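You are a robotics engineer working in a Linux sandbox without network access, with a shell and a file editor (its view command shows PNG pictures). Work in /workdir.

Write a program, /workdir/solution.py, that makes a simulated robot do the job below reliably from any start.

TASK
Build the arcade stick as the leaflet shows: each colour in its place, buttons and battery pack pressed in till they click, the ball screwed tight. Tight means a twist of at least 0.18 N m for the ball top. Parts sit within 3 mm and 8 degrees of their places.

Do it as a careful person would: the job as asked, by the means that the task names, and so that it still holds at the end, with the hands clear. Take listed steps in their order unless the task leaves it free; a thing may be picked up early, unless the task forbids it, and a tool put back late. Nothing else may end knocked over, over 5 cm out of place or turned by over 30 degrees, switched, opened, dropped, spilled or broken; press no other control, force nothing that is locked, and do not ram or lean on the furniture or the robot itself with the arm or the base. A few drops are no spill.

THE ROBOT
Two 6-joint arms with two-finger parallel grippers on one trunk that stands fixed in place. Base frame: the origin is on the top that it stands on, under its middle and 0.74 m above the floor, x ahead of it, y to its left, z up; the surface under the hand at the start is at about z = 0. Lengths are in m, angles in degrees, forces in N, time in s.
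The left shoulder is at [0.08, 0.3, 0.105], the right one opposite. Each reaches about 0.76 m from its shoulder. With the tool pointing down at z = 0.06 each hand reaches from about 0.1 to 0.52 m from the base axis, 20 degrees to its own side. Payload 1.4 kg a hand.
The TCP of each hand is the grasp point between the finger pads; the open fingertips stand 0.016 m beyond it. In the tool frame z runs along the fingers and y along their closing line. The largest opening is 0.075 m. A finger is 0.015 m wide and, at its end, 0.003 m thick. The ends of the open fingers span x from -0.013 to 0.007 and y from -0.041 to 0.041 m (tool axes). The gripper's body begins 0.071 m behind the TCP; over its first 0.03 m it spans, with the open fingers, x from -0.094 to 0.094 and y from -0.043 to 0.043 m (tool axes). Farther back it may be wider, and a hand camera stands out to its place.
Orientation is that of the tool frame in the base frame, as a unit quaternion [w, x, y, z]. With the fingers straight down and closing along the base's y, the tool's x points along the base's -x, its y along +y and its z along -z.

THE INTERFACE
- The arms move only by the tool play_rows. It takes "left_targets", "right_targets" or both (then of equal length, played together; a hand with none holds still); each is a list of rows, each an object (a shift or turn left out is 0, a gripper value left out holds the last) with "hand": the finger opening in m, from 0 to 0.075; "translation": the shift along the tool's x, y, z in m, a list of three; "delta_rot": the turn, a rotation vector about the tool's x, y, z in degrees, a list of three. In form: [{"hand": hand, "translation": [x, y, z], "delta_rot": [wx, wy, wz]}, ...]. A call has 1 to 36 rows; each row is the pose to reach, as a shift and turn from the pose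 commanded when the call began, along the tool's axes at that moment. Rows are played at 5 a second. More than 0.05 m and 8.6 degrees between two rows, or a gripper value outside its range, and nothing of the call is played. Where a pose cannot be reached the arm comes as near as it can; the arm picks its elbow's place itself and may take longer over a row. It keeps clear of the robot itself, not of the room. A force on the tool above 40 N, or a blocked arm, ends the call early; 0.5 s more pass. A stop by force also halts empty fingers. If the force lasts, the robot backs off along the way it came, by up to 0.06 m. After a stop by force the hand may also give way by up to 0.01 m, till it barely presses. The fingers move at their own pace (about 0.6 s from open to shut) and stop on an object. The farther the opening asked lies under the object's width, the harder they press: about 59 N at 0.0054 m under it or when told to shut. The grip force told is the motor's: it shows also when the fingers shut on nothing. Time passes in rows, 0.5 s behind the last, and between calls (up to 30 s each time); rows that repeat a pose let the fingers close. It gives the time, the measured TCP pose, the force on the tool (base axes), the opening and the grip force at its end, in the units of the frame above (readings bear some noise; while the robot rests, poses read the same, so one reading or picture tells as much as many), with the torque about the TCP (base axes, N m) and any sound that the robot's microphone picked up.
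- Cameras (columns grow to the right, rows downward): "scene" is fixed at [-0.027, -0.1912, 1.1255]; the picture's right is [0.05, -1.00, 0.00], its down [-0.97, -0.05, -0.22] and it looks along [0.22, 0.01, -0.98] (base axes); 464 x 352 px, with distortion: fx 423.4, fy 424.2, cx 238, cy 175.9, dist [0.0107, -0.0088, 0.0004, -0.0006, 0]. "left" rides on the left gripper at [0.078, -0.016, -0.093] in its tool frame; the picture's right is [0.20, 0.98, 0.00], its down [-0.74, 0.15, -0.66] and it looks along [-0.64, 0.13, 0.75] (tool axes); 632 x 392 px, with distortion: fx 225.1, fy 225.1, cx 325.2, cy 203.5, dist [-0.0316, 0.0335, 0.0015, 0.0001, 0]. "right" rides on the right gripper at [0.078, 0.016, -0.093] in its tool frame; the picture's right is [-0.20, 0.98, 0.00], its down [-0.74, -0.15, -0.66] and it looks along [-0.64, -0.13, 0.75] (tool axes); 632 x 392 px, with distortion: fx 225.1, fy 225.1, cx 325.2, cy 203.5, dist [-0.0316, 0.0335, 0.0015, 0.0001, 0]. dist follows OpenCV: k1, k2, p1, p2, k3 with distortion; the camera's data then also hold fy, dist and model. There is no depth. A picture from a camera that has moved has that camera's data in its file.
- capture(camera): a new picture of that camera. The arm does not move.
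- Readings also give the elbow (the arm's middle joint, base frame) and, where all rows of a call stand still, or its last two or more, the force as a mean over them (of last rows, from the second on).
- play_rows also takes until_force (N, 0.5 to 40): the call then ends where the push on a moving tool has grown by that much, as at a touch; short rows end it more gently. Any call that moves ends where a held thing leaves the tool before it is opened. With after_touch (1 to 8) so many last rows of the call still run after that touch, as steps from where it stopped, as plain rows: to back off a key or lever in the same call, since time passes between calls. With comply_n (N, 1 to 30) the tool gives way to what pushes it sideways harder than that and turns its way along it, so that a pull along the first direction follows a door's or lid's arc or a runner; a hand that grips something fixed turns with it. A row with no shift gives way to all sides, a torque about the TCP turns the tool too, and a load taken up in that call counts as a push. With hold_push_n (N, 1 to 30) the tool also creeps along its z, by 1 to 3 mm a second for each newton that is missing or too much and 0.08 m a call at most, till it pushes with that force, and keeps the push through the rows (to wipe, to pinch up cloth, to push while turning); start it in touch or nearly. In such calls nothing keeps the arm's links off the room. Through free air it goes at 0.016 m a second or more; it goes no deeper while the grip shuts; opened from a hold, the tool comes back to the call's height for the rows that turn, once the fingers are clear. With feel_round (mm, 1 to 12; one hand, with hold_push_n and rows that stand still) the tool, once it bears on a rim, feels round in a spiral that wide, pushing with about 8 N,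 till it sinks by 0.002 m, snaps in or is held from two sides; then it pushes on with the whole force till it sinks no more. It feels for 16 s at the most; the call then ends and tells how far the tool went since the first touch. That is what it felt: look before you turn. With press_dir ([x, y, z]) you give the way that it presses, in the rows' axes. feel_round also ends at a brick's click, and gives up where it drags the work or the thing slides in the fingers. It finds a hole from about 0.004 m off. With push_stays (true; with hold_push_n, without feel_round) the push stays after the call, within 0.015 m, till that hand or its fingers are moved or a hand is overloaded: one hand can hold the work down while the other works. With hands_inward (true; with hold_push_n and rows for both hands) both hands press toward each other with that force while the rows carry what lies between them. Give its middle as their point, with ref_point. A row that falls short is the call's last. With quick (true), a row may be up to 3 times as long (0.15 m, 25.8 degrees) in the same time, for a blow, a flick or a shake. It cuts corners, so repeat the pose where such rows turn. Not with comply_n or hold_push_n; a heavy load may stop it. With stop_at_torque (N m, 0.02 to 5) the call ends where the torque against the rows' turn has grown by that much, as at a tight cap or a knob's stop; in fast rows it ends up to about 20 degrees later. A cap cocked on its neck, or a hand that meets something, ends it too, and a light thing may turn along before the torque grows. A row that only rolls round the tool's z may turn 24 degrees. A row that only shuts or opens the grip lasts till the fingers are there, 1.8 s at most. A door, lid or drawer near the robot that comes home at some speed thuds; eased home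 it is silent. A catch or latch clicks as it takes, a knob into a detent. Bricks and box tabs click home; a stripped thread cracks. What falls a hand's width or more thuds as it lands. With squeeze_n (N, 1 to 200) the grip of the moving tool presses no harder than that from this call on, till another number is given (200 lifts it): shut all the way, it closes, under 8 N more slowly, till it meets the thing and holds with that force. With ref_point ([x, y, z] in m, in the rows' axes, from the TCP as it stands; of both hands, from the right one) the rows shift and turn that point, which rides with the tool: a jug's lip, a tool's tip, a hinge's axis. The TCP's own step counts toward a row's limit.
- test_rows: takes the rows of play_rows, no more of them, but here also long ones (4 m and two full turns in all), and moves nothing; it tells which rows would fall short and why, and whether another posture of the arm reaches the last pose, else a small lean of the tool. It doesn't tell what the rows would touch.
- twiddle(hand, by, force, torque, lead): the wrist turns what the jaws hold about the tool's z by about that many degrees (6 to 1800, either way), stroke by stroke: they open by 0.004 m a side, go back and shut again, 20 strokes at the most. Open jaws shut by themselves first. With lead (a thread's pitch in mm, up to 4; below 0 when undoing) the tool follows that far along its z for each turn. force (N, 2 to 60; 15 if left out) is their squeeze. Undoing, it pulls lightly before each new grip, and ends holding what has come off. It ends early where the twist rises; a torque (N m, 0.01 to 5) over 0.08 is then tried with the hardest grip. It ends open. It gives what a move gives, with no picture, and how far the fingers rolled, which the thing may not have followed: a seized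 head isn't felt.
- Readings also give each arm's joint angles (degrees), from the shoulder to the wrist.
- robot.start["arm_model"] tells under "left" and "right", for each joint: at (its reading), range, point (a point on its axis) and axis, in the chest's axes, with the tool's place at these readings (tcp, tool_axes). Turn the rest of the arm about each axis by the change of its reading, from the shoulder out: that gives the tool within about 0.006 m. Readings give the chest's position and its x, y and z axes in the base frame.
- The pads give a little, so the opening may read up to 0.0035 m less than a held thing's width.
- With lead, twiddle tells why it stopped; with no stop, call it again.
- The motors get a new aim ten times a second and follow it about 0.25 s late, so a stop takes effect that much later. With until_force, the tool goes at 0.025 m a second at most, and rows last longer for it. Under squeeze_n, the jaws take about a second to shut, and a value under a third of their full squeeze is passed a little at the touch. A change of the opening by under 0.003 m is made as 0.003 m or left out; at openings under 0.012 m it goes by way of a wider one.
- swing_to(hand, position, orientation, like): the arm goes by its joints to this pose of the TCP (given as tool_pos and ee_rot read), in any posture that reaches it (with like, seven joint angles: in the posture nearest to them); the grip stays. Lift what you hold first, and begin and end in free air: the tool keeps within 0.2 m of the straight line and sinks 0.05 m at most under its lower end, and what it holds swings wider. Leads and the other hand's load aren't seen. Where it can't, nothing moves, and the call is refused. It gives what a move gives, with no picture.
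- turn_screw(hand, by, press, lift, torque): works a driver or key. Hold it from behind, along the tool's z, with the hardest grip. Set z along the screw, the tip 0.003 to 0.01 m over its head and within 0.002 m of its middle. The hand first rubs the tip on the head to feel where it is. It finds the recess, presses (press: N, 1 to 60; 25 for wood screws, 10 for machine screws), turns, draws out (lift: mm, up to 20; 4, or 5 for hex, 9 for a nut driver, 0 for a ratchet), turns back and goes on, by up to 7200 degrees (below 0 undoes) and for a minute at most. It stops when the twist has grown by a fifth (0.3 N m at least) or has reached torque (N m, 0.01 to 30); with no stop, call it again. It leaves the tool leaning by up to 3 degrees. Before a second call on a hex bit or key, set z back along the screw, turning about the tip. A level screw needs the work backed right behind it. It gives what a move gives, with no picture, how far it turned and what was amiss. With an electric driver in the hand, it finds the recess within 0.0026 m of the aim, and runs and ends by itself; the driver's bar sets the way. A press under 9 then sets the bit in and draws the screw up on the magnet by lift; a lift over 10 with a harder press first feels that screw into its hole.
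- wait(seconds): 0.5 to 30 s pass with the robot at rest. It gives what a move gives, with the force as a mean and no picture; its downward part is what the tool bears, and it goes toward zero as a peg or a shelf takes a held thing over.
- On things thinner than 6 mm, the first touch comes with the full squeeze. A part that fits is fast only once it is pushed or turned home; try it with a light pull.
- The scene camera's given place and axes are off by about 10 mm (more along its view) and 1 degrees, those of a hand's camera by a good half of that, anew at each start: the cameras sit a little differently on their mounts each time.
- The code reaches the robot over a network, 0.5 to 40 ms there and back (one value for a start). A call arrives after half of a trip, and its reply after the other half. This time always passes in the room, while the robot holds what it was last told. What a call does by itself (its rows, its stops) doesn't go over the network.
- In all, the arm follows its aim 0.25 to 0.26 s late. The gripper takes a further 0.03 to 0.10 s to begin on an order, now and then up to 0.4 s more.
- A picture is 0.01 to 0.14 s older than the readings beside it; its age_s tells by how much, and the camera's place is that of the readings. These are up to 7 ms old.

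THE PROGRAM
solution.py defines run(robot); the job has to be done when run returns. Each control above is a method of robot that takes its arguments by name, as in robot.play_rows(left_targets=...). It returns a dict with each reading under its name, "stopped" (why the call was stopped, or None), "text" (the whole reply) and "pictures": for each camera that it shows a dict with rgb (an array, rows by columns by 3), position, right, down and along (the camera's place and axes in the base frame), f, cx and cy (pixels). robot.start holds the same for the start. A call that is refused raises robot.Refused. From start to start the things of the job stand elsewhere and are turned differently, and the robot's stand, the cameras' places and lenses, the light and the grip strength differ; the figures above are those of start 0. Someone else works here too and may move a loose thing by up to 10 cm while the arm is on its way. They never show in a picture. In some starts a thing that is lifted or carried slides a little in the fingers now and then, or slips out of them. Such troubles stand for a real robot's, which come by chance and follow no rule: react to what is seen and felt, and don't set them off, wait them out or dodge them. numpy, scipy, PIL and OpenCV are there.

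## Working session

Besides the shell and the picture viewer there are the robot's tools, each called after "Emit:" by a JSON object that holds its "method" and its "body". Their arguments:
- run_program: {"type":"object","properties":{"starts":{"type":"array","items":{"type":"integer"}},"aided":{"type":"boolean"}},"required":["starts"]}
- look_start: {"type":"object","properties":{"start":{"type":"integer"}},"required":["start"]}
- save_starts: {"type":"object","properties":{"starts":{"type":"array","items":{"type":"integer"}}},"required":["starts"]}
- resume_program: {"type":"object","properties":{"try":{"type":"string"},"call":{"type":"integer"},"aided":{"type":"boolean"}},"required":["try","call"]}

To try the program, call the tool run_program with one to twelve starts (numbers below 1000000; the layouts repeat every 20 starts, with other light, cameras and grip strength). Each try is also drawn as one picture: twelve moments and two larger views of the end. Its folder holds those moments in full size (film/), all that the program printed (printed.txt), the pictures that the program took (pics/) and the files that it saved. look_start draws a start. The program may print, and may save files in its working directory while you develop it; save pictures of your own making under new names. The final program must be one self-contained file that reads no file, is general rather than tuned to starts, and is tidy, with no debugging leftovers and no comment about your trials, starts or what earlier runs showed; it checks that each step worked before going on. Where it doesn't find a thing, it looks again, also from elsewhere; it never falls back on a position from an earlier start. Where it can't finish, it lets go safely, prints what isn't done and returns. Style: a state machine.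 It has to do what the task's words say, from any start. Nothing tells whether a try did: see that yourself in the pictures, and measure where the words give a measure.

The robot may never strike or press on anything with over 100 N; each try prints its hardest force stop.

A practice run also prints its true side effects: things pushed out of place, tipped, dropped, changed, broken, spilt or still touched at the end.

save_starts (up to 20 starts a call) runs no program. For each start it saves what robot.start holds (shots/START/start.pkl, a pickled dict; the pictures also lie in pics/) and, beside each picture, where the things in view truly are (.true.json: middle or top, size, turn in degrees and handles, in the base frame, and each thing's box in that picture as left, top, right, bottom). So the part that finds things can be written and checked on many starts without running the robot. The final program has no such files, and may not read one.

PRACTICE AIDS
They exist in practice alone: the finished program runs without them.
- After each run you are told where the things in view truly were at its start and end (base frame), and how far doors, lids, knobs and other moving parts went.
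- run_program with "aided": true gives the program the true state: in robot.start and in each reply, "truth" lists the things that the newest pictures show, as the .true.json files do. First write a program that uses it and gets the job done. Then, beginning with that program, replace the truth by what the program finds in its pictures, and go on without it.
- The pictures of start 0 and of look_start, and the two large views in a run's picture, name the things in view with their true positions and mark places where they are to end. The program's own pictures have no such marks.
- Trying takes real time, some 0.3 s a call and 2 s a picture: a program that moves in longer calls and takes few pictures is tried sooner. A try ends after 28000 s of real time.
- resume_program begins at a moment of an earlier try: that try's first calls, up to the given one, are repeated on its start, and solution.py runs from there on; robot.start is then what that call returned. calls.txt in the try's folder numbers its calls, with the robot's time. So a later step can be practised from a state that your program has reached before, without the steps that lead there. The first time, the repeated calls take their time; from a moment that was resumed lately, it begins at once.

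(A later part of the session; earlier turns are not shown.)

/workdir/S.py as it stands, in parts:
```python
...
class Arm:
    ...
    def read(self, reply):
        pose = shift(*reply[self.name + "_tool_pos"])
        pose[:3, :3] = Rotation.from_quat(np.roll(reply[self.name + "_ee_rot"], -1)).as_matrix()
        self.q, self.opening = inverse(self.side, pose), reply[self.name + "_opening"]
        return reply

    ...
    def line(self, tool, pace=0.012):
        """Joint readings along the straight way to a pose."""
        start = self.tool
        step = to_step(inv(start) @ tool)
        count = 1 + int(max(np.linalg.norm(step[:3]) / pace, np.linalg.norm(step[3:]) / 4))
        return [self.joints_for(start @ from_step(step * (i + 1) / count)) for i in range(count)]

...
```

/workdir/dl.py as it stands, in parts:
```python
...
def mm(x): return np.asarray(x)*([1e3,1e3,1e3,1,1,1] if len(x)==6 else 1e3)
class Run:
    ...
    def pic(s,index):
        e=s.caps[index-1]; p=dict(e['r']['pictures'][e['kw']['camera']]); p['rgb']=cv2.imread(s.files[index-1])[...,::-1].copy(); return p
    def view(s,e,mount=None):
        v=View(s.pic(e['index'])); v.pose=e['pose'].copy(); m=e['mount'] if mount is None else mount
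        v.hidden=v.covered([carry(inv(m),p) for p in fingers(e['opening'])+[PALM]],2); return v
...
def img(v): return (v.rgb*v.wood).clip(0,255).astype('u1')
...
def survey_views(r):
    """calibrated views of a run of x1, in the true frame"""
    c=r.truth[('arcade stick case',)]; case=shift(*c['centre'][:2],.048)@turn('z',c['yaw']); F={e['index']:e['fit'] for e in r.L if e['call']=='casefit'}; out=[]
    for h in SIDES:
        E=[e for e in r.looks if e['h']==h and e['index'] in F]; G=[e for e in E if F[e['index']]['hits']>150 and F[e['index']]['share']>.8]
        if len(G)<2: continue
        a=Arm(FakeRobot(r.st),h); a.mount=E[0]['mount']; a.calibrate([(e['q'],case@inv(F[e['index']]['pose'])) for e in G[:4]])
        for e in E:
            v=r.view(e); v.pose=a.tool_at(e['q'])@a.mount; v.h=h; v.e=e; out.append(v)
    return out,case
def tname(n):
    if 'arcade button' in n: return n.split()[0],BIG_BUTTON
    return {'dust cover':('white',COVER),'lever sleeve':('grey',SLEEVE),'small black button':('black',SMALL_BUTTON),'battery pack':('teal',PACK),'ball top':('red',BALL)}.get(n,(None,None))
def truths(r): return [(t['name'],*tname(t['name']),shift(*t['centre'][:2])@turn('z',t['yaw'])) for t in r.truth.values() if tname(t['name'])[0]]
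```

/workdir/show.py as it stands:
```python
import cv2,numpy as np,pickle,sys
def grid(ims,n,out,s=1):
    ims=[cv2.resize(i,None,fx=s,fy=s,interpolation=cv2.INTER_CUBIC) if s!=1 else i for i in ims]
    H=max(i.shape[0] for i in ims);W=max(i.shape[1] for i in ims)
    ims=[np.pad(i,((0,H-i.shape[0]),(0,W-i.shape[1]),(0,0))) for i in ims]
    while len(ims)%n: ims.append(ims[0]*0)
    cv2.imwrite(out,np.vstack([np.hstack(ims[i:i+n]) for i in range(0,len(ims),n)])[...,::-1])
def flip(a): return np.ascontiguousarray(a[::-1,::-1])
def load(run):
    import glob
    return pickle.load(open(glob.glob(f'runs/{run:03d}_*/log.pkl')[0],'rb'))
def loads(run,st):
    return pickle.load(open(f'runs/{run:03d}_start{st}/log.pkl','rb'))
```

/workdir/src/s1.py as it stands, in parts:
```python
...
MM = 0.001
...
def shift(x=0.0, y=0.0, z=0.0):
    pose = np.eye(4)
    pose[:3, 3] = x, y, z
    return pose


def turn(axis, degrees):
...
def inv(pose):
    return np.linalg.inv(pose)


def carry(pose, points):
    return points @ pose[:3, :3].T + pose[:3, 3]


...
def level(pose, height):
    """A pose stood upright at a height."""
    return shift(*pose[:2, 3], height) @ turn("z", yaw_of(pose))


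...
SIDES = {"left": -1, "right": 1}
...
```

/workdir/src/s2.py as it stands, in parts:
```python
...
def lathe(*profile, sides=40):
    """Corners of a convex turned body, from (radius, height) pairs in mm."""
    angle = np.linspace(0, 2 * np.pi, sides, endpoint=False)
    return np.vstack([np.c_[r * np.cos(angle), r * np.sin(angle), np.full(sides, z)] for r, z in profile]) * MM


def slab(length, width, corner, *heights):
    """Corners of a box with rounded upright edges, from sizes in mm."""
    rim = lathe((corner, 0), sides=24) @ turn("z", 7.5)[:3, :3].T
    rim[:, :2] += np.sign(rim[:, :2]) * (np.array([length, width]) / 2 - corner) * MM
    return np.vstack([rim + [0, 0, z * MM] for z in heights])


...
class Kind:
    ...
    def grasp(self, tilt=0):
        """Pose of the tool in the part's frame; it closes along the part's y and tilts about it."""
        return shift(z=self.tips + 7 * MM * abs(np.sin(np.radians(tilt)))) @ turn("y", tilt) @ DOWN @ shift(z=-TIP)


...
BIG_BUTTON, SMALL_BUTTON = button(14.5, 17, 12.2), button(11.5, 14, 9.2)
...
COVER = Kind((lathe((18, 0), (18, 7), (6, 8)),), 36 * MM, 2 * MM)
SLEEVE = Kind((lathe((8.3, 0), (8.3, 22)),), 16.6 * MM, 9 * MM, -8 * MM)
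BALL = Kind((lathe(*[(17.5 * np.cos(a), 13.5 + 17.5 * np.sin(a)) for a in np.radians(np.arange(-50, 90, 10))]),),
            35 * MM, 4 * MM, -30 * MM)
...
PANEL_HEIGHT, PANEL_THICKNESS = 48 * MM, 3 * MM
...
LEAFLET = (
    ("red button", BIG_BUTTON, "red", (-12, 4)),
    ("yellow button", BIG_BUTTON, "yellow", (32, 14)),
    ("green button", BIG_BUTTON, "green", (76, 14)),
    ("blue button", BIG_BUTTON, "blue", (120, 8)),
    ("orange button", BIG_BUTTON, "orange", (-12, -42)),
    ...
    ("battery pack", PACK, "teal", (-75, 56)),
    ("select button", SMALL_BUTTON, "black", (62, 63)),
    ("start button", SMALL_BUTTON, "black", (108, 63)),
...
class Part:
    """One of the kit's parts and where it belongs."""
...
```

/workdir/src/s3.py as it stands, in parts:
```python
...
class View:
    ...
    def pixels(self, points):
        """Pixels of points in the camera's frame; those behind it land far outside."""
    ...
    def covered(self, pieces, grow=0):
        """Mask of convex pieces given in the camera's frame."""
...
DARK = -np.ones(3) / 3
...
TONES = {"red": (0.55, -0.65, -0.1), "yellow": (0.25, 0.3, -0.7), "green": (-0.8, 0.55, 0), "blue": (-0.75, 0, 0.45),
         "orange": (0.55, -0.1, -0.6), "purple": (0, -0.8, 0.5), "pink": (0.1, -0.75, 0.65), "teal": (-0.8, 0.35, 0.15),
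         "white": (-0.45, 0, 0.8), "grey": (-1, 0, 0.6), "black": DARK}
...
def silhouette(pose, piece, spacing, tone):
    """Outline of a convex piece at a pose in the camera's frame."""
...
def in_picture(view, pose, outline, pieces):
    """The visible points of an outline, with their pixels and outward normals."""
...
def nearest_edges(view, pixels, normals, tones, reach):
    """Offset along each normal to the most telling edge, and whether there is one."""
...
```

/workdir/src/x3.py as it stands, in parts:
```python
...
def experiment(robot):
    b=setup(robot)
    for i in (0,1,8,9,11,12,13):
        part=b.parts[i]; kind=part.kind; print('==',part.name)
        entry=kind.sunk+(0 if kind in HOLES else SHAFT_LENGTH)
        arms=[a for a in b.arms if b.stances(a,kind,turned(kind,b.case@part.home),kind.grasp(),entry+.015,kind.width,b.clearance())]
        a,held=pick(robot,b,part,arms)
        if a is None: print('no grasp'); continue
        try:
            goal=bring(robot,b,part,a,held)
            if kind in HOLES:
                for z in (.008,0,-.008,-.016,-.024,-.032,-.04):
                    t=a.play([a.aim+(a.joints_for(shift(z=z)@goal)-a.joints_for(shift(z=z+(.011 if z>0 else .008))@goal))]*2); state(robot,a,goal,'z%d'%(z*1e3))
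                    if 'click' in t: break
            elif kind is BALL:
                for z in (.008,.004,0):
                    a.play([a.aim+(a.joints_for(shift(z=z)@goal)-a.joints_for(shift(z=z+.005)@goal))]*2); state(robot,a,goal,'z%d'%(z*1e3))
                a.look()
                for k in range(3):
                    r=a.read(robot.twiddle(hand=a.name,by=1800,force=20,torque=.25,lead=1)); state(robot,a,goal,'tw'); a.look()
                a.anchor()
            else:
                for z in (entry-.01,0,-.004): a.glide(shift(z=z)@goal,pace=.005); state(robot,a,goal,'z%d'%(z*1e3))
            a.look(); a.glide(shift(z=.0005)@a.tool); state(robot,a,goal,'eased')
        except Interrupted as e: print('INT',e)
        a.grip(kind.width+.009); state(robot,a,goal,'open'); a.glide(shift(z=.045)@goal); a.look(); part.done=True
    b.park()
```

View /workdir/v/a.png

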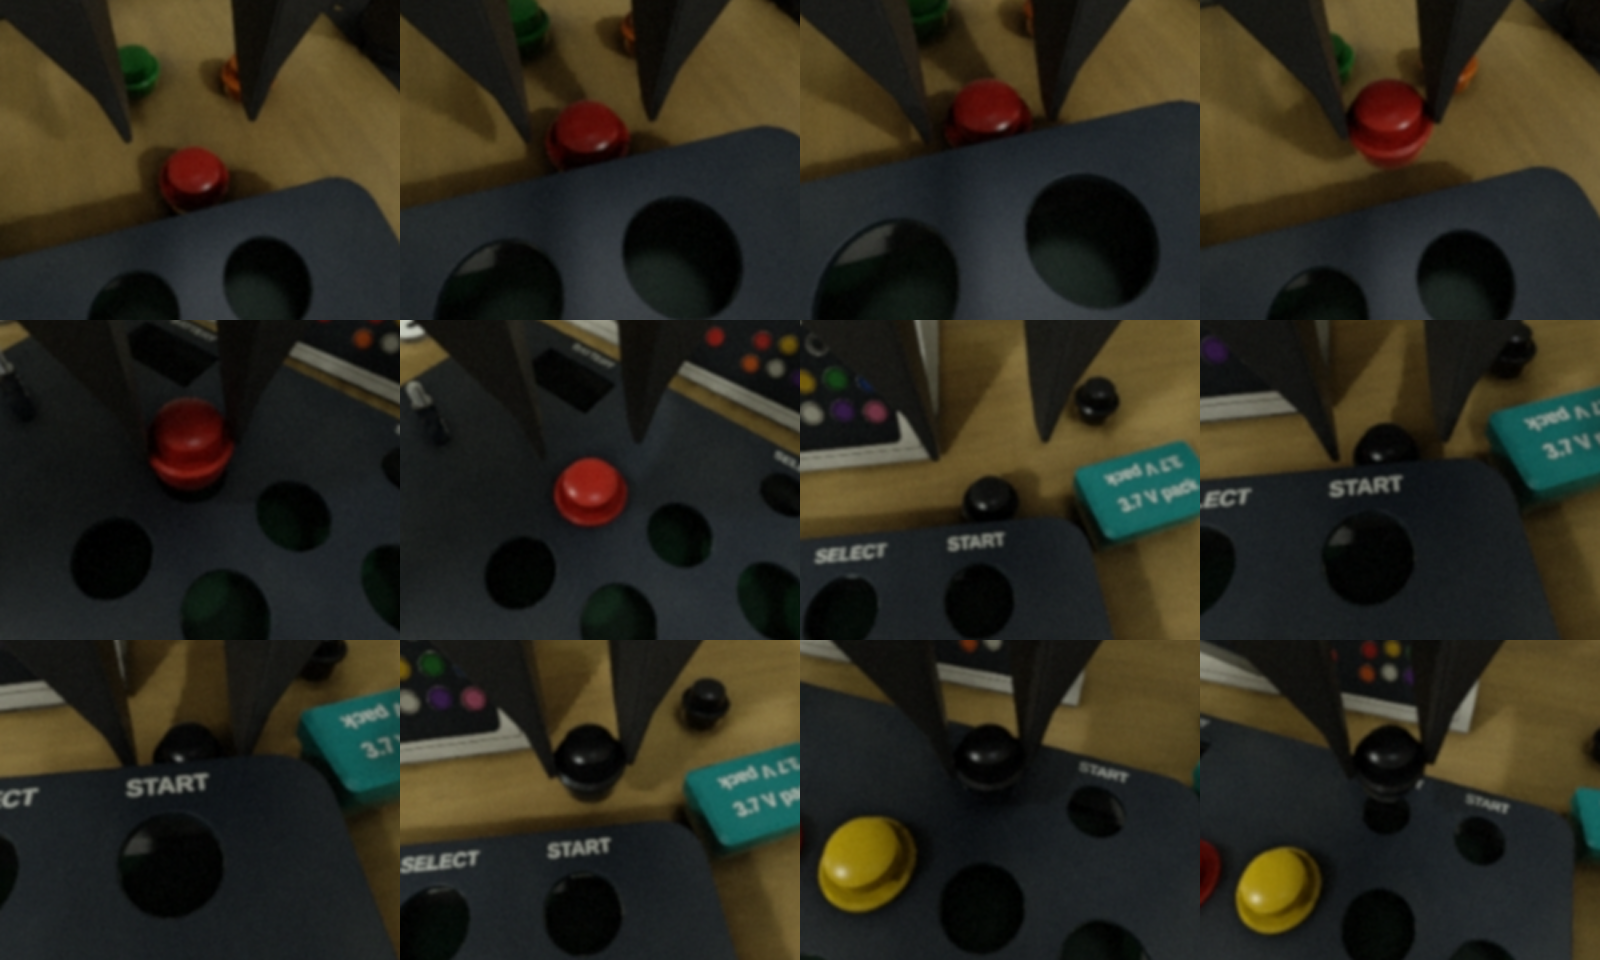

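```bash
cd /workdir; cat >> dl.py <<'E'
def zoom(v,pose,pieces,half=45,s=5,draw=True,gain=1.5,raw=None):
    c=v.pixels(carry(pose,np.vstack(pieces)).mean(0)); x,y=np.round(c).astype(int).clip(0,[631,391])
    im=(np.pad(img(v) if raw is None else raw,((half,half),(half,half),(0,0)))[y:y+2*half,x:x+2*half]/255.)**(1/gain)*255
    im=cv2.resize(im.astype('u1'),None,fx=s,fy=s,interpolation=cv2.INTER_CUBIC)
    if draw:
        _,px,_=in_picture(v,pose,np.vstack([silhouette(pose,p,.001,DARK) for p in pieces]),pieces)
        for p in px: cv2.circle(im,tuple(np.round((p-[x-half,y-half]+.5)*s-.5).astype(int)),1,(0,255,255),-1)
    return flip(im)
E
python - <<'E'
from dl import *
r=Run(11,6); r3=Run(11,3)
L=[e for e in r.looks if e['who'] in('pick','bring','experiment')]
ims=[]
for i,k,c in ((13,BIG_BUTTON,'yellow'),(11,BIG_BUTTON,'yellow'),(22,SMALL_BUTTON,'black'),(31,COVER,'white'),(28,COVER,'white'),(40,SLEEVE,'grey'),(49,BALL,'red'),(33,COVER,'white'),(42,SLEEVE,'grey'),(51,BALL,'red'),(44,BALL,'red'),(52,BALL,'red')):
    e=L[i]; v=r.view(e); P=inv(e['mount'])@inv(k.grasp())
    if i in(33,42,51,44): P=P@shift(z=-.015)
    ims.append(zoom(v,P,k.pieces,draw=False,half=48,s=4,raw=r.pic(e['index'])['rgb']))
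grid(ims,4,'v/a.png')
E
```

```text
(no output)
```

View /workdir/v/a.png

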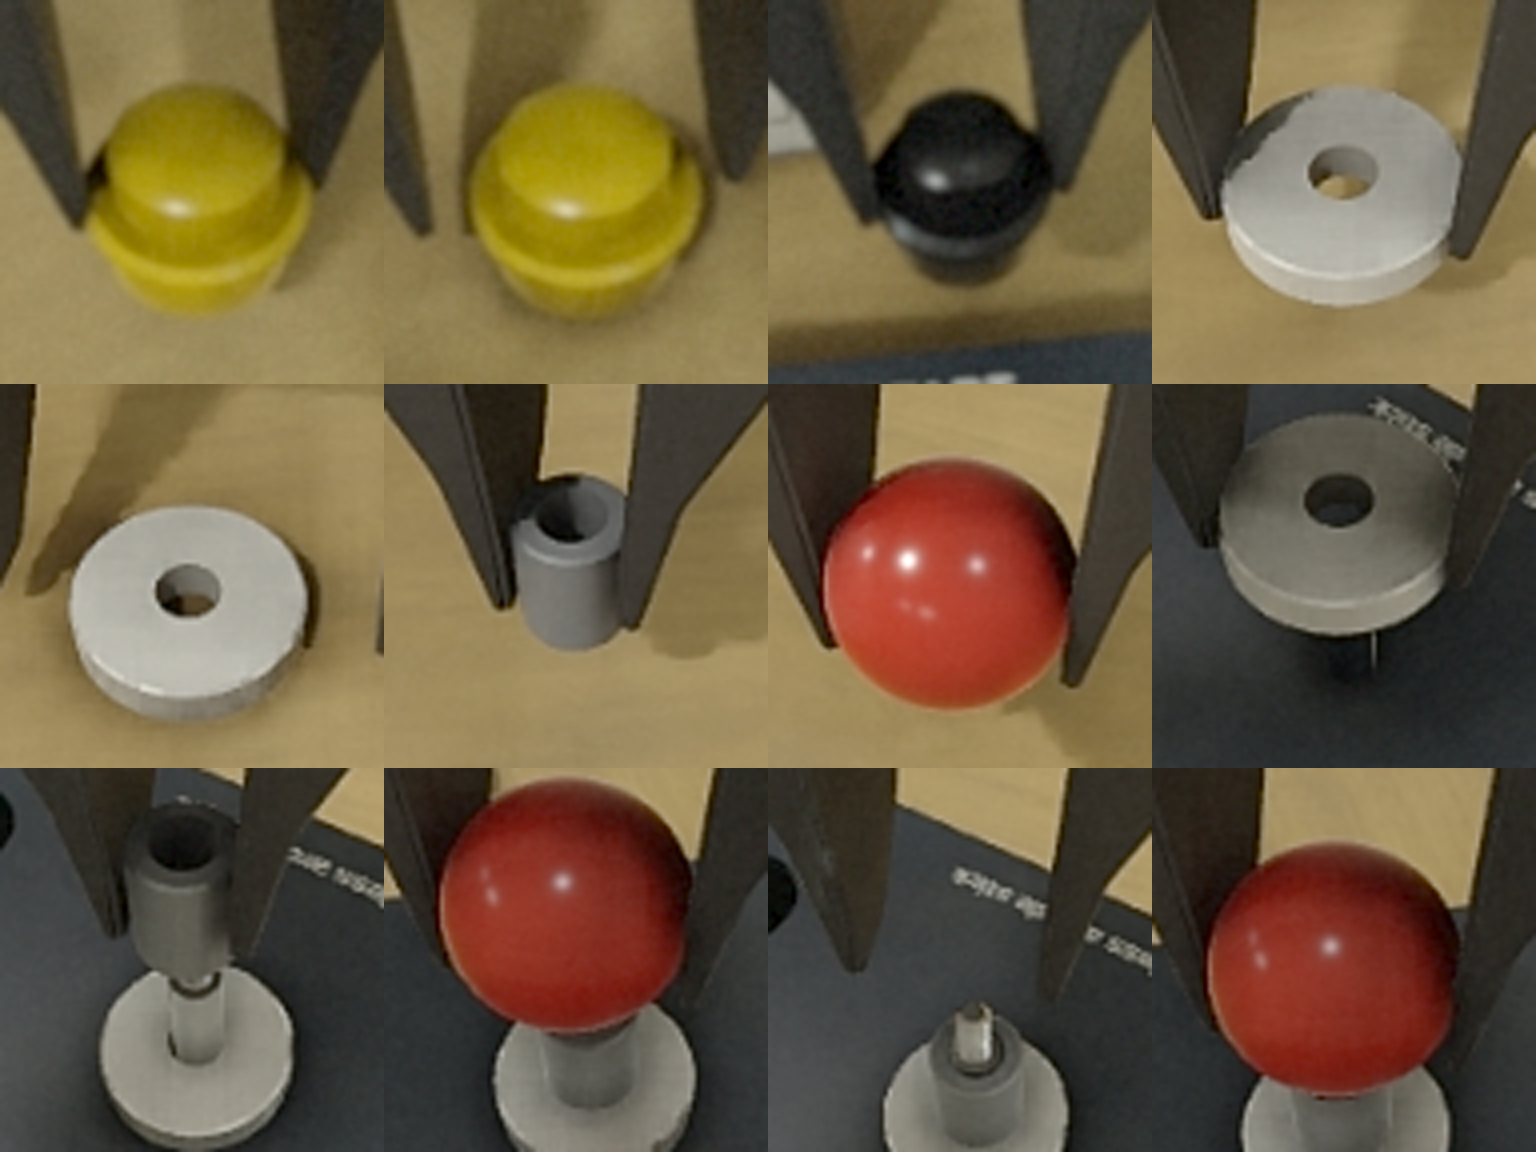

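```bash
cd /workdir; cat > dims.py <<'E'
from dl import *
def hulldist(v,pose,piece,px):
    h=v.pixels(carry(pose,piece)); h=h[cv2.convexHull(h.astype('f4'),returnPoints=False).ravel()]
    d=np.roll(h,-1,0)-h; k=np.linalg.norm(d,axis=1)>1e-3; h,d=h[k],d[k]; n=d[:,::-1]*[1,-1]/np.linalg.norm(d,axis=1)[:,None]; n*=np.sign(((h-h.mean(0))*n).sum(1))[:,None]
    return ((px[:,None]-h)*n).sum(2).max(1)
def bundle(seqs,make,p0,sig,its=(6,4,3,2,2),zsig=5):
    """seqs: list of dict(views,pose,colour)"""
    p0=np.array(p0,float); sig=np.array(sig,float); x=np.r_[p0,np.zeros(4*len(seqs))]; n=len(p0)
    def pose(x,i): t=x[n+4*i:n+4*i+4]; return shift(*t[:3]*MM)@seqs[i]['pose']@turn('z',t[3])
    for reach in its:
        pcs=make(x[:n]); M=[]
        for i,s in enumerate(seqs):
            for v in s['views']:
                P=inv(v.pose)@pose(x,i)
                for k,pc in enumerate(pcs):
                    o=silhouette(P,pc,.0015,np.array(TONES[s['colour']]))
                    if not len(o): continue
                    o,px,nr=in_picture(v,P,o,pcs)
                    if len(o):
                        off,f=nearest_edges(v,px,nr,o[:,3],reach)
                        if f.any(): M.append((i,v,k,(px+off[:,None]*nr)[f]))
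        def res(x):
            pcs=make(x[:n]); return np.concatenate([hulldist(v,inv(v.pose)@pose(x,i),pcs[k],px) for i,v,k,px in M]+[(x[:n]-p0)/sig,(x[n:].reshape(-1,4)/[10,10,zsig,5]).ravel()])
        r=least_squares(res,x,loss='soft_l1',f_scale=.15*reach,diff_step=None,x_scale=1,max_nfev=8); x=r.x
    e=res(x); print('n',len(e),'mad',np.median(abs(e)).round(3),'in',(abs(e)<.9).mean().round(2)); print(' dims',x[:n]); print(' sd',np.sqrt(np.diag(np.linalg.inv(r.jac.T@r.jac)))[:n]*.4)
    print(' z',np.array([pose(x,i)[2,3]*1e3 for i in range(len(seqs))]))
    return make(x[:n]),[pose(x,i) for i in range(len(seqs))]
def hide_case(v,case,pose):
    c=v.pose[:3,3]; p=pose[:3,3]; x=p+(c-p)*(PANEL_HEIGHT-p[2])/(c[2]-p[2])
    if (abs(carry(inv(case),x)[:2])<[.175,.115]).all(): v.hidden|=v.covered([carry(inv(v.pose)@case,slab(304,184,14,0,-46))],3)
E
cat > t.py <<'E'
from dims import *
S={}
for st in (3,6):
    r=Run(11,st); L=[e for e in r.looks if e['who']=='pick']
    names=[l[3:].strip() for l in open(r.dir+'/out.txt').read().replace('\nno grasp',' X').split('\n') if l.startswith('==')]
    txt=open(r.dir+'/out.txt').read().split('== ')[1:]; names=[t.split('\n')[0] for t in txt if 'shut' in t]
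    for k,nm in enumerate(names):
        part=[Part(*s) for s in LEAFLET if s[0]==nm][0]; E=L[5*k:5*k+3]; V=[r.view(e) for e in E]
        tool=E[2]['pose']@inv(E[2]['mount']); pose=tool@inv(part.kind.grasp()); pose=level(pose,pose[2,3])
        ct=[t for e in r.looks for t in e['truth'] if t['name']=='arcade stick case' and e['n']<=E[0]['n']][-1]
        tn={'select button':'small black button','sleeve':'lever sleeve'}.get(nm,nm.replace(' button',' arcade button'))
        pt=[t for t in E[0]['truth'] if t['name']==tn]; pt=min(pt,key=lambda t:np.hypot(*(t['centre'][:2]-pose[:2,3]-np.array([0,0]))))
        case=shift(*(pose[:2,3]-pt['centre'][:2]+ct['centre'][:2]),.048)@turn('z',ct['yaw'])
        for v in V: hide_case(v,case,pose)
        S.setdefault(part.kind,[]).append(dict(views=V,pose=pose,colour=part.colour)); print(st,nm,mm(pose[:3,3]))
def btn(p): 
    rb,rb0,zb,rf,zf0,zf1,rf1,rp,zp,H=p
    return [lathe((rb0,0),(rb,zb),(rb,zf0)),lathe((rf,zf0),(rf,zf1-1),(rf1,zf1)),lathe((rp,zf1-2),(rp,zp),(rp*.75,zp+.5*(H-zp)),(rp*.4,zp+.87*(H-zp)),(.1,H))]
ims=[]
for kind,make,p0,sig in ((BIG_BUTTON,btn,[14.7,12.5,7,17,14.5,19,16,12.2,26.5,28.6],[.3,2,1,.3,2,2,1,1,2,.2]),(SMALL_BUTTON,btn,[11.7,9.5,7,14,14.5,19,13,9.2,26.5,28.6],[.3,2,1,.3,2,2,1,1,2,.2]),
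   (COVER,lambda p:[lathe((p[0],0),(p[0],p[1]),(p[0]-2,p[2]))],[18,7.5,8],[.5,1,.3]),(SLEEVE,lambda p:[lathe((p[0],0),(p[0],p[1]),(p[0]-1,p[2]))],[8.3,21,22],[.5,1,.3]),
   (BALL,lambda p:[lathe(*[(p[0]*np.cos(a),31-p[0]+p[0]*np.sin(a)) for a in np.radians(np.arange(-50,91,10))])],[17.5],[.5])):
    pcs,poses=bundle(S[kind],make,p0,sig)
    for s,P in list(zip(S[kind],poses))[:2]:
        for v in s['views'][:2]: ims.append(zoom(v,inv(v.pose)@P,pcs,half=40,s=4))
grid(ims,5,'v/a.png')
E
time python t.py
```

```text
3 red button [ 386.37 -238.62   -3.92]
3 select button [ 326.33 -237.29   -3.95]
3 dust cover [336.7  195.83  -2.91]
3 sleeve [420.62 126.    -1.53]
3 ball top [403.9  262.74  -4.02]
6 red button [ 189.68 -200.86   -1.83]
6 yellow button [ 45.51 173.08   0.77]
6 select button [ 335.95 -154.54   -4.5 ]
6 dust cover [311.   225.89  -0.13]
6 sleeve [259.36 223.28  -1.18]
6 ball top [326.71 302.52  -3.34]
n 1109 mad 0.535 in 0.72
 dims [16.57 11.38 14.52 16.69 15.09 18.97 16.21 12.6  25.81 28.6 ]
 sd [0.07 0.24 0.61 0.06 0.6  0.58 0.13 0.12 0.59 0.08]
 z [-0.91 -0.42  6.22]
n 479 mad 0.615 in 0.63
 dims [11.3   8.46  7.46 13.77 14.83 19.22 13.32 10.06 26.04 28.6 ]
 sd [0.23 0.27 0.73 0.08 0.57 0.56 0.16 0.13 0.55 0.08]
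 z [-2.51  1.28]
n 464 mad 0.527 in 0.74
 dims [17.58  0.34  2.81]
 sd [0.07 0.24 0.23]
 z [8.31 8.77]
n 356 mad 0.65 in 0.62
 dims [ 7.84 21.48 22.  ]
 sd [0.06 0.29 0.12]
 z [6.67 2.41]
n 496 mad 0.316 in 0.77
 dims [16.43]
 sd [0.05]
 z [1.96 1.47]
real	0m14.133s
user	0m17.081s
sys	0m0.244s
```

View /workdir/v/a.png

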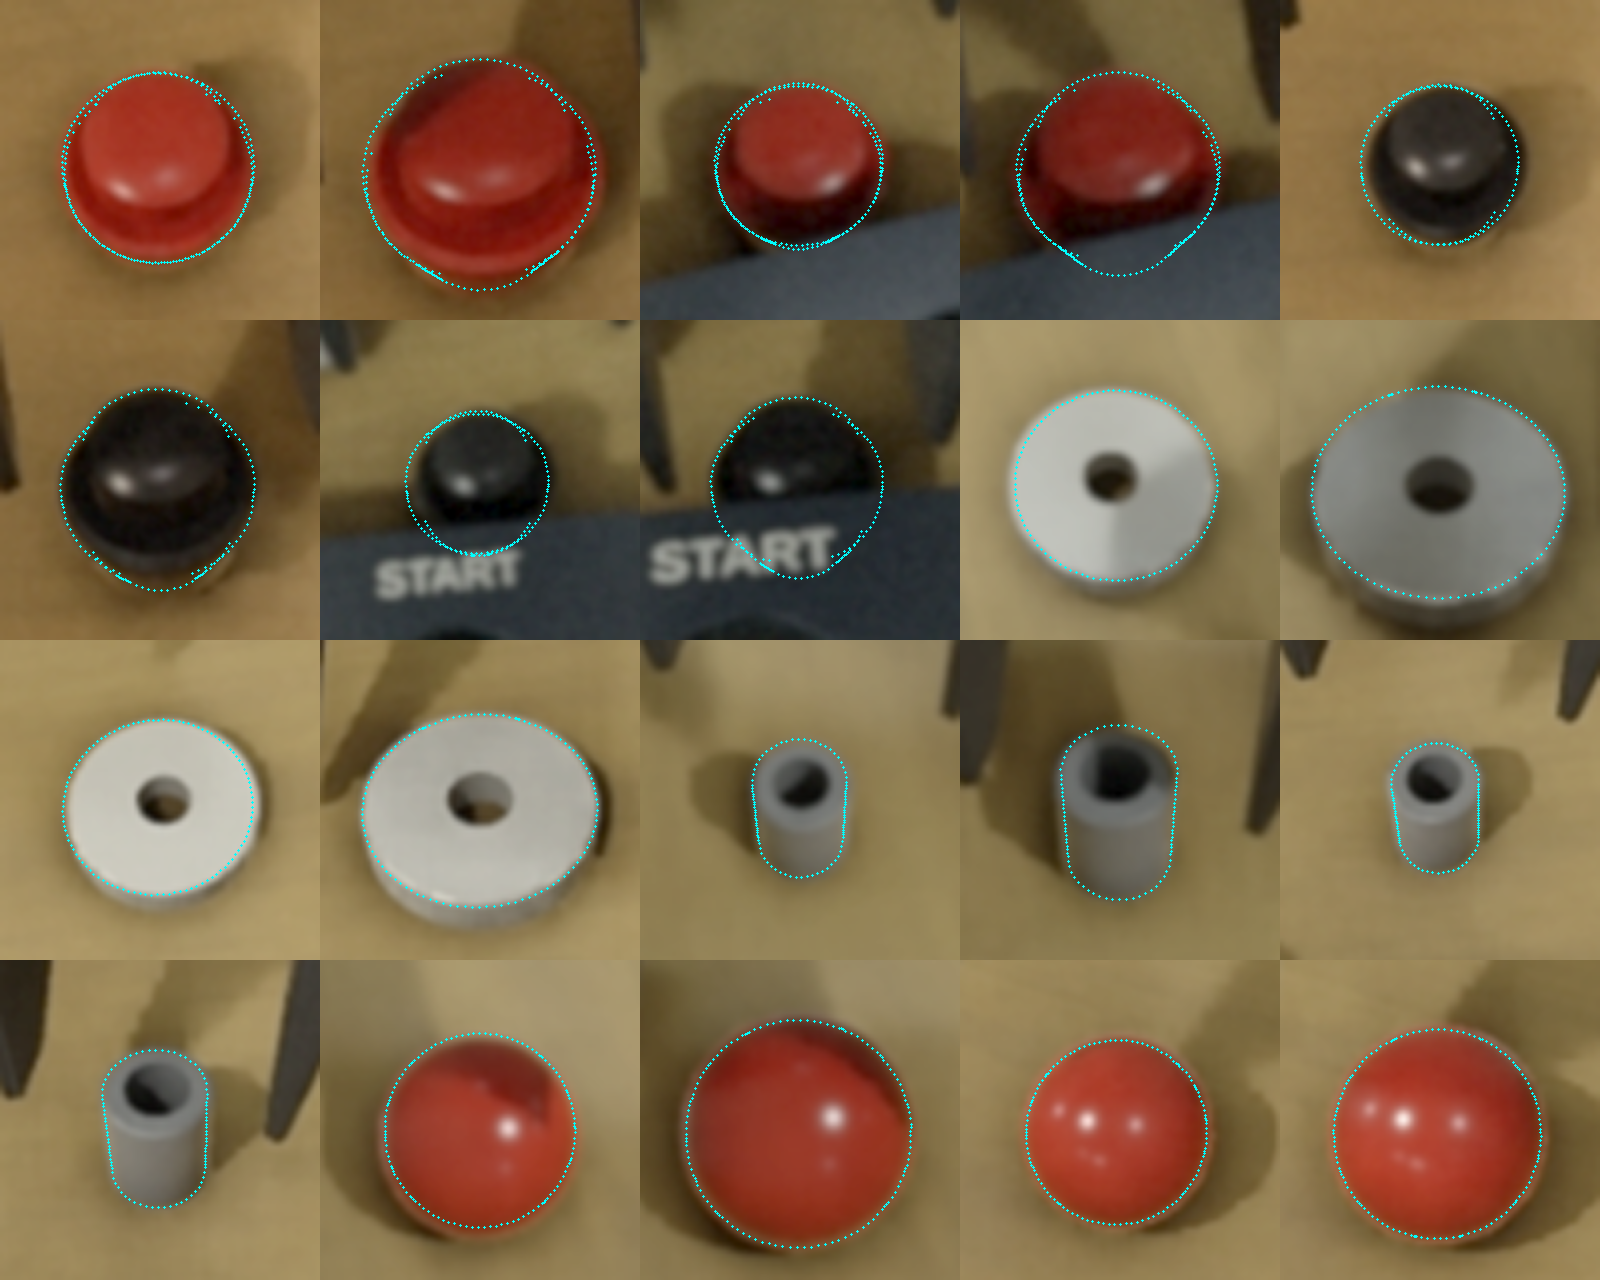

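```bash
cd /workdir; python - <<'E'
from dl import *
import matplotlib; matplotlib.use('Agg'); import matplotlib.pyplot as plt
fig,ax=plt.subplots(3,6,figsize=(18,9))
for k,st in enumerate((3,6,10)):
    r=Run(11,st); F=[e for e in r.L if e['call']=='follow' and e['who'] in('settle','visit','pick','bring') and (st!=10 or e['n']<100)]
    for j in range(6):
        for h,c in (('left','b'),('right','r')):
            d=np.array([(e['q'][j]-e['q0'][j],e['aim'][j]-e['q'][j]) for e in F if e['h']==h])
            ax[k,j].plot(np.arcsinh(d[:,0]/.2),d[:,1],c+'.',ms=4)
        ax[k,j].grid(); ax[k,j].set_ylim(-1.6,1.6); ax[k,j].set_title(f'{st} q{j+1}')
plt.tight_layout(); plt.savefig('v/a.png',dpi=80)
r=Run(11,6)
for e in r.L:
    if e['call']=='follow' and 171<e['n']<188: print(e['n'],'err0',(e['goal']-e['q0'])[:6],'lead',(e['aim']-e['q0']),'moved',(e['q']-e['q0']))
E
grep -A12 "== ball" runs/011_start3/out.txt | tail -3;  grep -B1 -A1 twiddle runs/011_start3/out.txt | cut -c1-200; grep -A24 "== red" runs/011_start3/out.txt | tail -13 | cut -c1-150
```

```text
  case [ 1.21 -1.63 -2.98 -0.02  0.04 -0.27] 115 0.77 [0.14 0.2  0.39 0.23 0.24 0.13]
  at [-0.45  0.14 -0.61  0.14  0.27 -0.21] 5
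  held [-1.49  0.51  1.26  0.26 -0.04  0.08] 36 1.0
  z0 [ 1.7  -3.89 -7.72  0.46  0.3  -0.02] aim [ 2.62 -7.01  0.72] F [1.8, 0.2, 8.3] op [32.3]
   [281 twiddle] fingers rolled: 202.0 / strokes: 4
  tw [   2.61   -0.27   12.33   -0.78    2.4  -137.92] aim [ 2.62 -7.01  0.72] F [0.3, -1.3, 0.8] op [75.]
   [283 twiddle] fingers rolled: 3.0 / strokes: 3
  tw [   2.57    0.31   27.15   -0.14    3.2  -141.83] aim [ 2.62 -7.01  0.72] F [-0.2, -0.7, -0.1] op [74.8]
   [285 twiddle] fingers rolled: 26.0 / strokes: 3
  tw [   5.42   -0.14   26.92   -1.22    3.82 -165.04] aim [ 2.62 -7.01  0.72] F [1.3, -1.9, 1.2] op [74.8]
  held [ 5.68 -0.53 -0.7   0.24 -1.91 -0.3 ] 26 0.58
  case [-1.55 -1.48 -0.15 -0.02  0.08  0.02] 199 0.89 [0.12 0.1  0.12 0.15 0.09 0.06]
  at [ 1.21  3.5  -1.89 -0.82 -0.05  0.06] 5
  z8 [  0.17   6.1  -14.42  -1.57  -0.23   0.05] aim [  1.67   6.22 -13.68] F [1.8, 0.8, 1.9] op [32.3]
  z0 [  0.43   6.51 -12.2   -2.07  -0.35   0.15] aim [ 1.44  6.38 -5.68] F [1.1, 1.0, 4.7] op [32.3]
  z-8 [  0.54   6.55 -11.76  -2.51  -0.25   0.03] aim [1.21 6.54 2.33] F [1.1, 0.1, 9.7] op [32.3]
  z-16 [  0.46   6.67 -11.32  -2.94  -0.04   0.13] aim [ 0.98  6.7  10.34] F [1.9, 0.2, 13.0] op [32.3]
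  z-24 [  0.49   6.53 -10.91  -3.52  -0.02   0.26] aim [ 0.75  6.87 18.35] F [1.3, -1.4, 15.0] op [32.3]
  z-32 [  0.41   6.42 -10.48  -4.14   0.35   0.24] aim [ 0.52  7.03 26.37] F [1.0, -2.0, 18.2] op [32.3]
  z-40 [  0.54   6.24 -10.08  -4.75   0.26   0.23] aim [ 0.29  7.18 34.39] F [1.1, -4.4, 20.9] op [32.3]
  eased [  0.36   6.02 -11.51  -4.19   0.13   0.36] aim [ 1.03  5.77 -4.92] F [-2.1, -3.5, 1.9] op [32.3]
  open [  1.82   6.72 -11.4   -4.27  -0.2    0.  ] aim [ 1.03  5.77 -4.92] F [-0.7, -0.8, 2.1] op [33.2]
== yellow buttonTraceback (most recent call last):
  File "<stdin>", line 2, in <module>
ModuleNotFoundError: No module named 'matplotlib'
```

View /workdir/v/a.png

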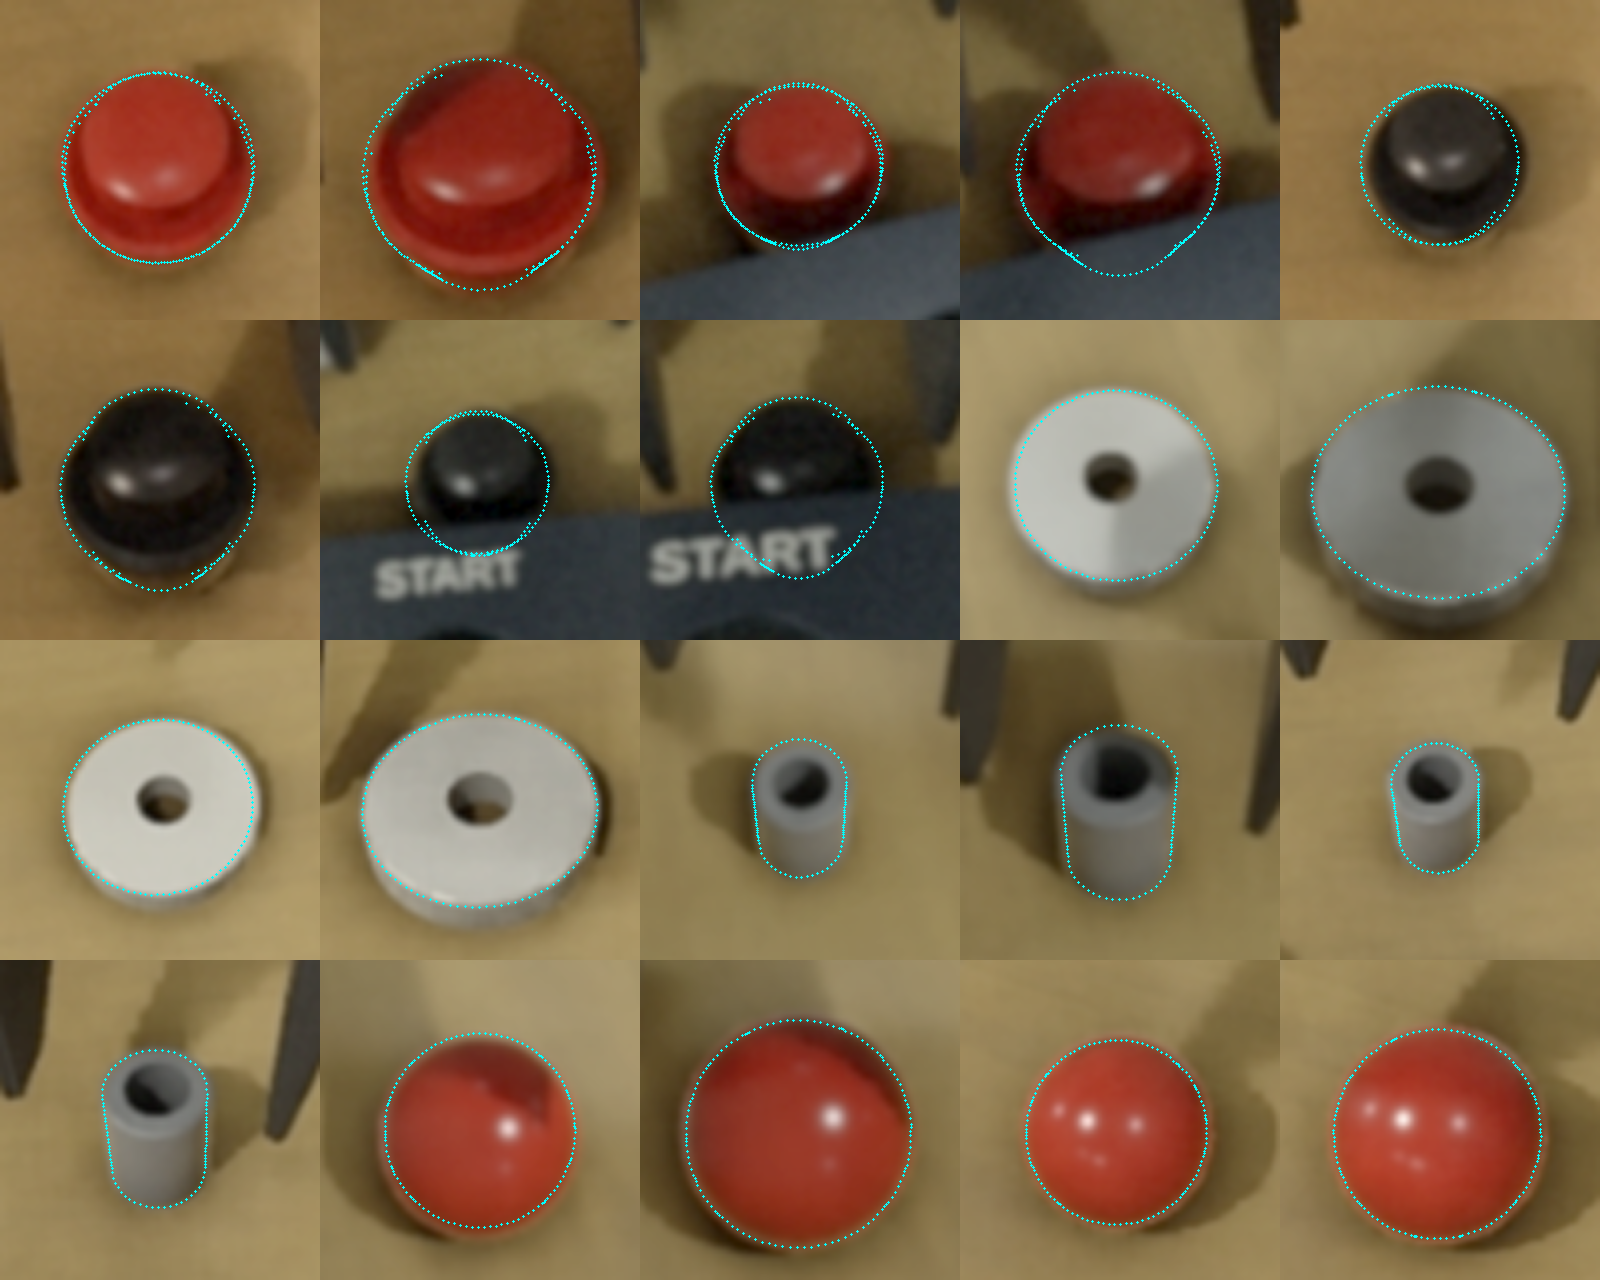

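```bash
cd /workdir; cat >> show.py <<'E'
def plot(series,xr,yr,title='',size=(250,200),line=False):
    W,H=size; im=np.full((H,W,3),255,'u1'); X=lambda x:int(np.clip((x-xr[0])/(xr[1]-xr[0])*W,-5,W+5)); Y=lambda y:int(np.clip((yr[1]-y)/(yr[1]-yr[0])*H,-5,H+5))
    step=10**np.floor(np.log10((yr[1]-yr[0])/2)); step=step/2 if (yr[1]-yr[0])/step<4 else step
    for y in np.arange(np.ceil(yr[0]/step),yr[1]/step)*step: cv2.line(im,(0,Y(y)),(W,Y(y)),(200,200,200) if abs(y)>1e-9 else (0,0,0)); cv2.putText(im,'%g'%round(y,4),(2,Y(y)),0,.3,(0,0,0))
    cv2.line(im,(X(0),0),(X(0),H),(0,0,0)); cv2.rectangle(im,(0,0),(W-1,H-1),(0,0,0)); cv2.putText(im,title,(30,12),0,.4,(0,0,0))
    for s,c in zip(series,[(0,0,255),(255,0,0),(0,160,0),(200,0,200),(0,180,180),(200,140,0)]*5):
        for i,(x,y) in enumerate(s):
            cv2.circle(im,(X(x),Y(y)),1,c,-1)
            if line and i: cv2.line(im,(X(s[i-1][0]),Y(s[i-1][1])),(X(x),Y(y)),c)
    return im
E
python - <<'E'
from dl import *
ims=[]
for k,st in enumerate((3,6,10)):
    r=Run(11,st); F=[e for e in r.L if e['call']=='follow' and e['who'] in('settle','visit','pick','bring') and (st!=10 or e['n']<100)]
    for j in range(6):
        ims.append(plot([[(np.arcsinh((e['q'][j]-e['q0'][j])/.2),e['aim'][j]-e['q'][j]) for e in F if e['h']==h] for h in SIDES],(-7,7),(-1.6,1.6),f'{st} q{j+1}'))
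grid(ims,6,'v/a.png')
r=Run(11,6)
for e in r.L:
    if e['call']=='follow' and 171<e['n']<188: print(e['n'],'err0',(e['goal']-e['q0'])[:6],'lead',(e['aim']-e['q0']),'moved',(e['q']-e['q0']))
E
```

```text
175 err0 [ 13.28  -4.79   0.06   4.83   0.05 -10.72] lead [ 13.5   -4.23   0.57   4.23   0.77 -11.01] moved [ 13.51  -4.68  -0.08   5.11   0.47 -10.71]
177 err0 [ 0.16  0.11  2.79 -2.91 -0.03  0.17] lead [ 0.41  0.55  3.44 -3.78  0.26  0.47] moved [ 0.46  0.03  3.21 -3.14 -0.04  0.1 ]
178 err0 [-0.3   0.08 -0.42  0.23  0.    0.07] lead [-0.56  0.6  -0.93  0.83  0.3   0.43] moved [-0.33  0.11 -0.2   0.42 -0.1   0.02]
179 err0 [ 0.03 -0.03 -0.22 -0.19  0.1   0.04] lead [-0.2   0.46 -0.96 -0.79  0.5   0.45] moved [ 0.04 -0.06 -0.43 -0.42  0.15  0.05]
180 err0 [-0.01  0.04  0.2   0.23 -0.05 -0.  ] lead [-0.25  0.56  0.71  0.82 -0.56  0.41] moved [-0.04  0.    0.65  0.12 -0.23  0.07]
181 err0 [ 0.03  0.03 -0.45  0.11  0.18 -0.07] lead [-0.18  0.59 -0.96  0.82  0.69 -0.37] moved [ 0.04  0.02 -0.03  0.15  0.44 -0.07]
183 err0 [-0.3   0.07 -0.52  0.2  -0.33 -0.06] lead [-0.52  0.65 -1.44  0.87 -0.84 -0.35] moved [-0.1  -0.02 -0.47  0.13 -0.37  0.01]
184 err0 [-0.19  0.09 -0.05  0.07  0.05 -0.07] lead [-0.61  0.75 -1.03  0.81  0.56 -0.43] moved [-0.33  0.12 -0.18  0.24  0.19 -0.08]
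185 err0 [ 0.14 -0.03  0.13 -0.17 -0.14  0.02] lead [ 0.39  0.61  0.64 -0.77 -0.65 -0.32] moved [ 0.26 -0.01  0.4  -0.51 -0.44 -0.1 ]
186 err0 [-0.12 -0.01 -0.27  0.34  0.3   0.12] lead [-0.38  0.61 -0.78  0.94  0.81  0.42] moved [-0.14  0.08 -0.12  0.56  0.56  0.11]
187 err0 [ 0.02 -0.09 -0.15 -0.22 -0.26  0.01] lead [-0.22 -0.65 -0.8  -0.82 -0.77  0.32] moved [-0.03 -0.11 -0.38 -0.53 -0.18  0.2 ]
```

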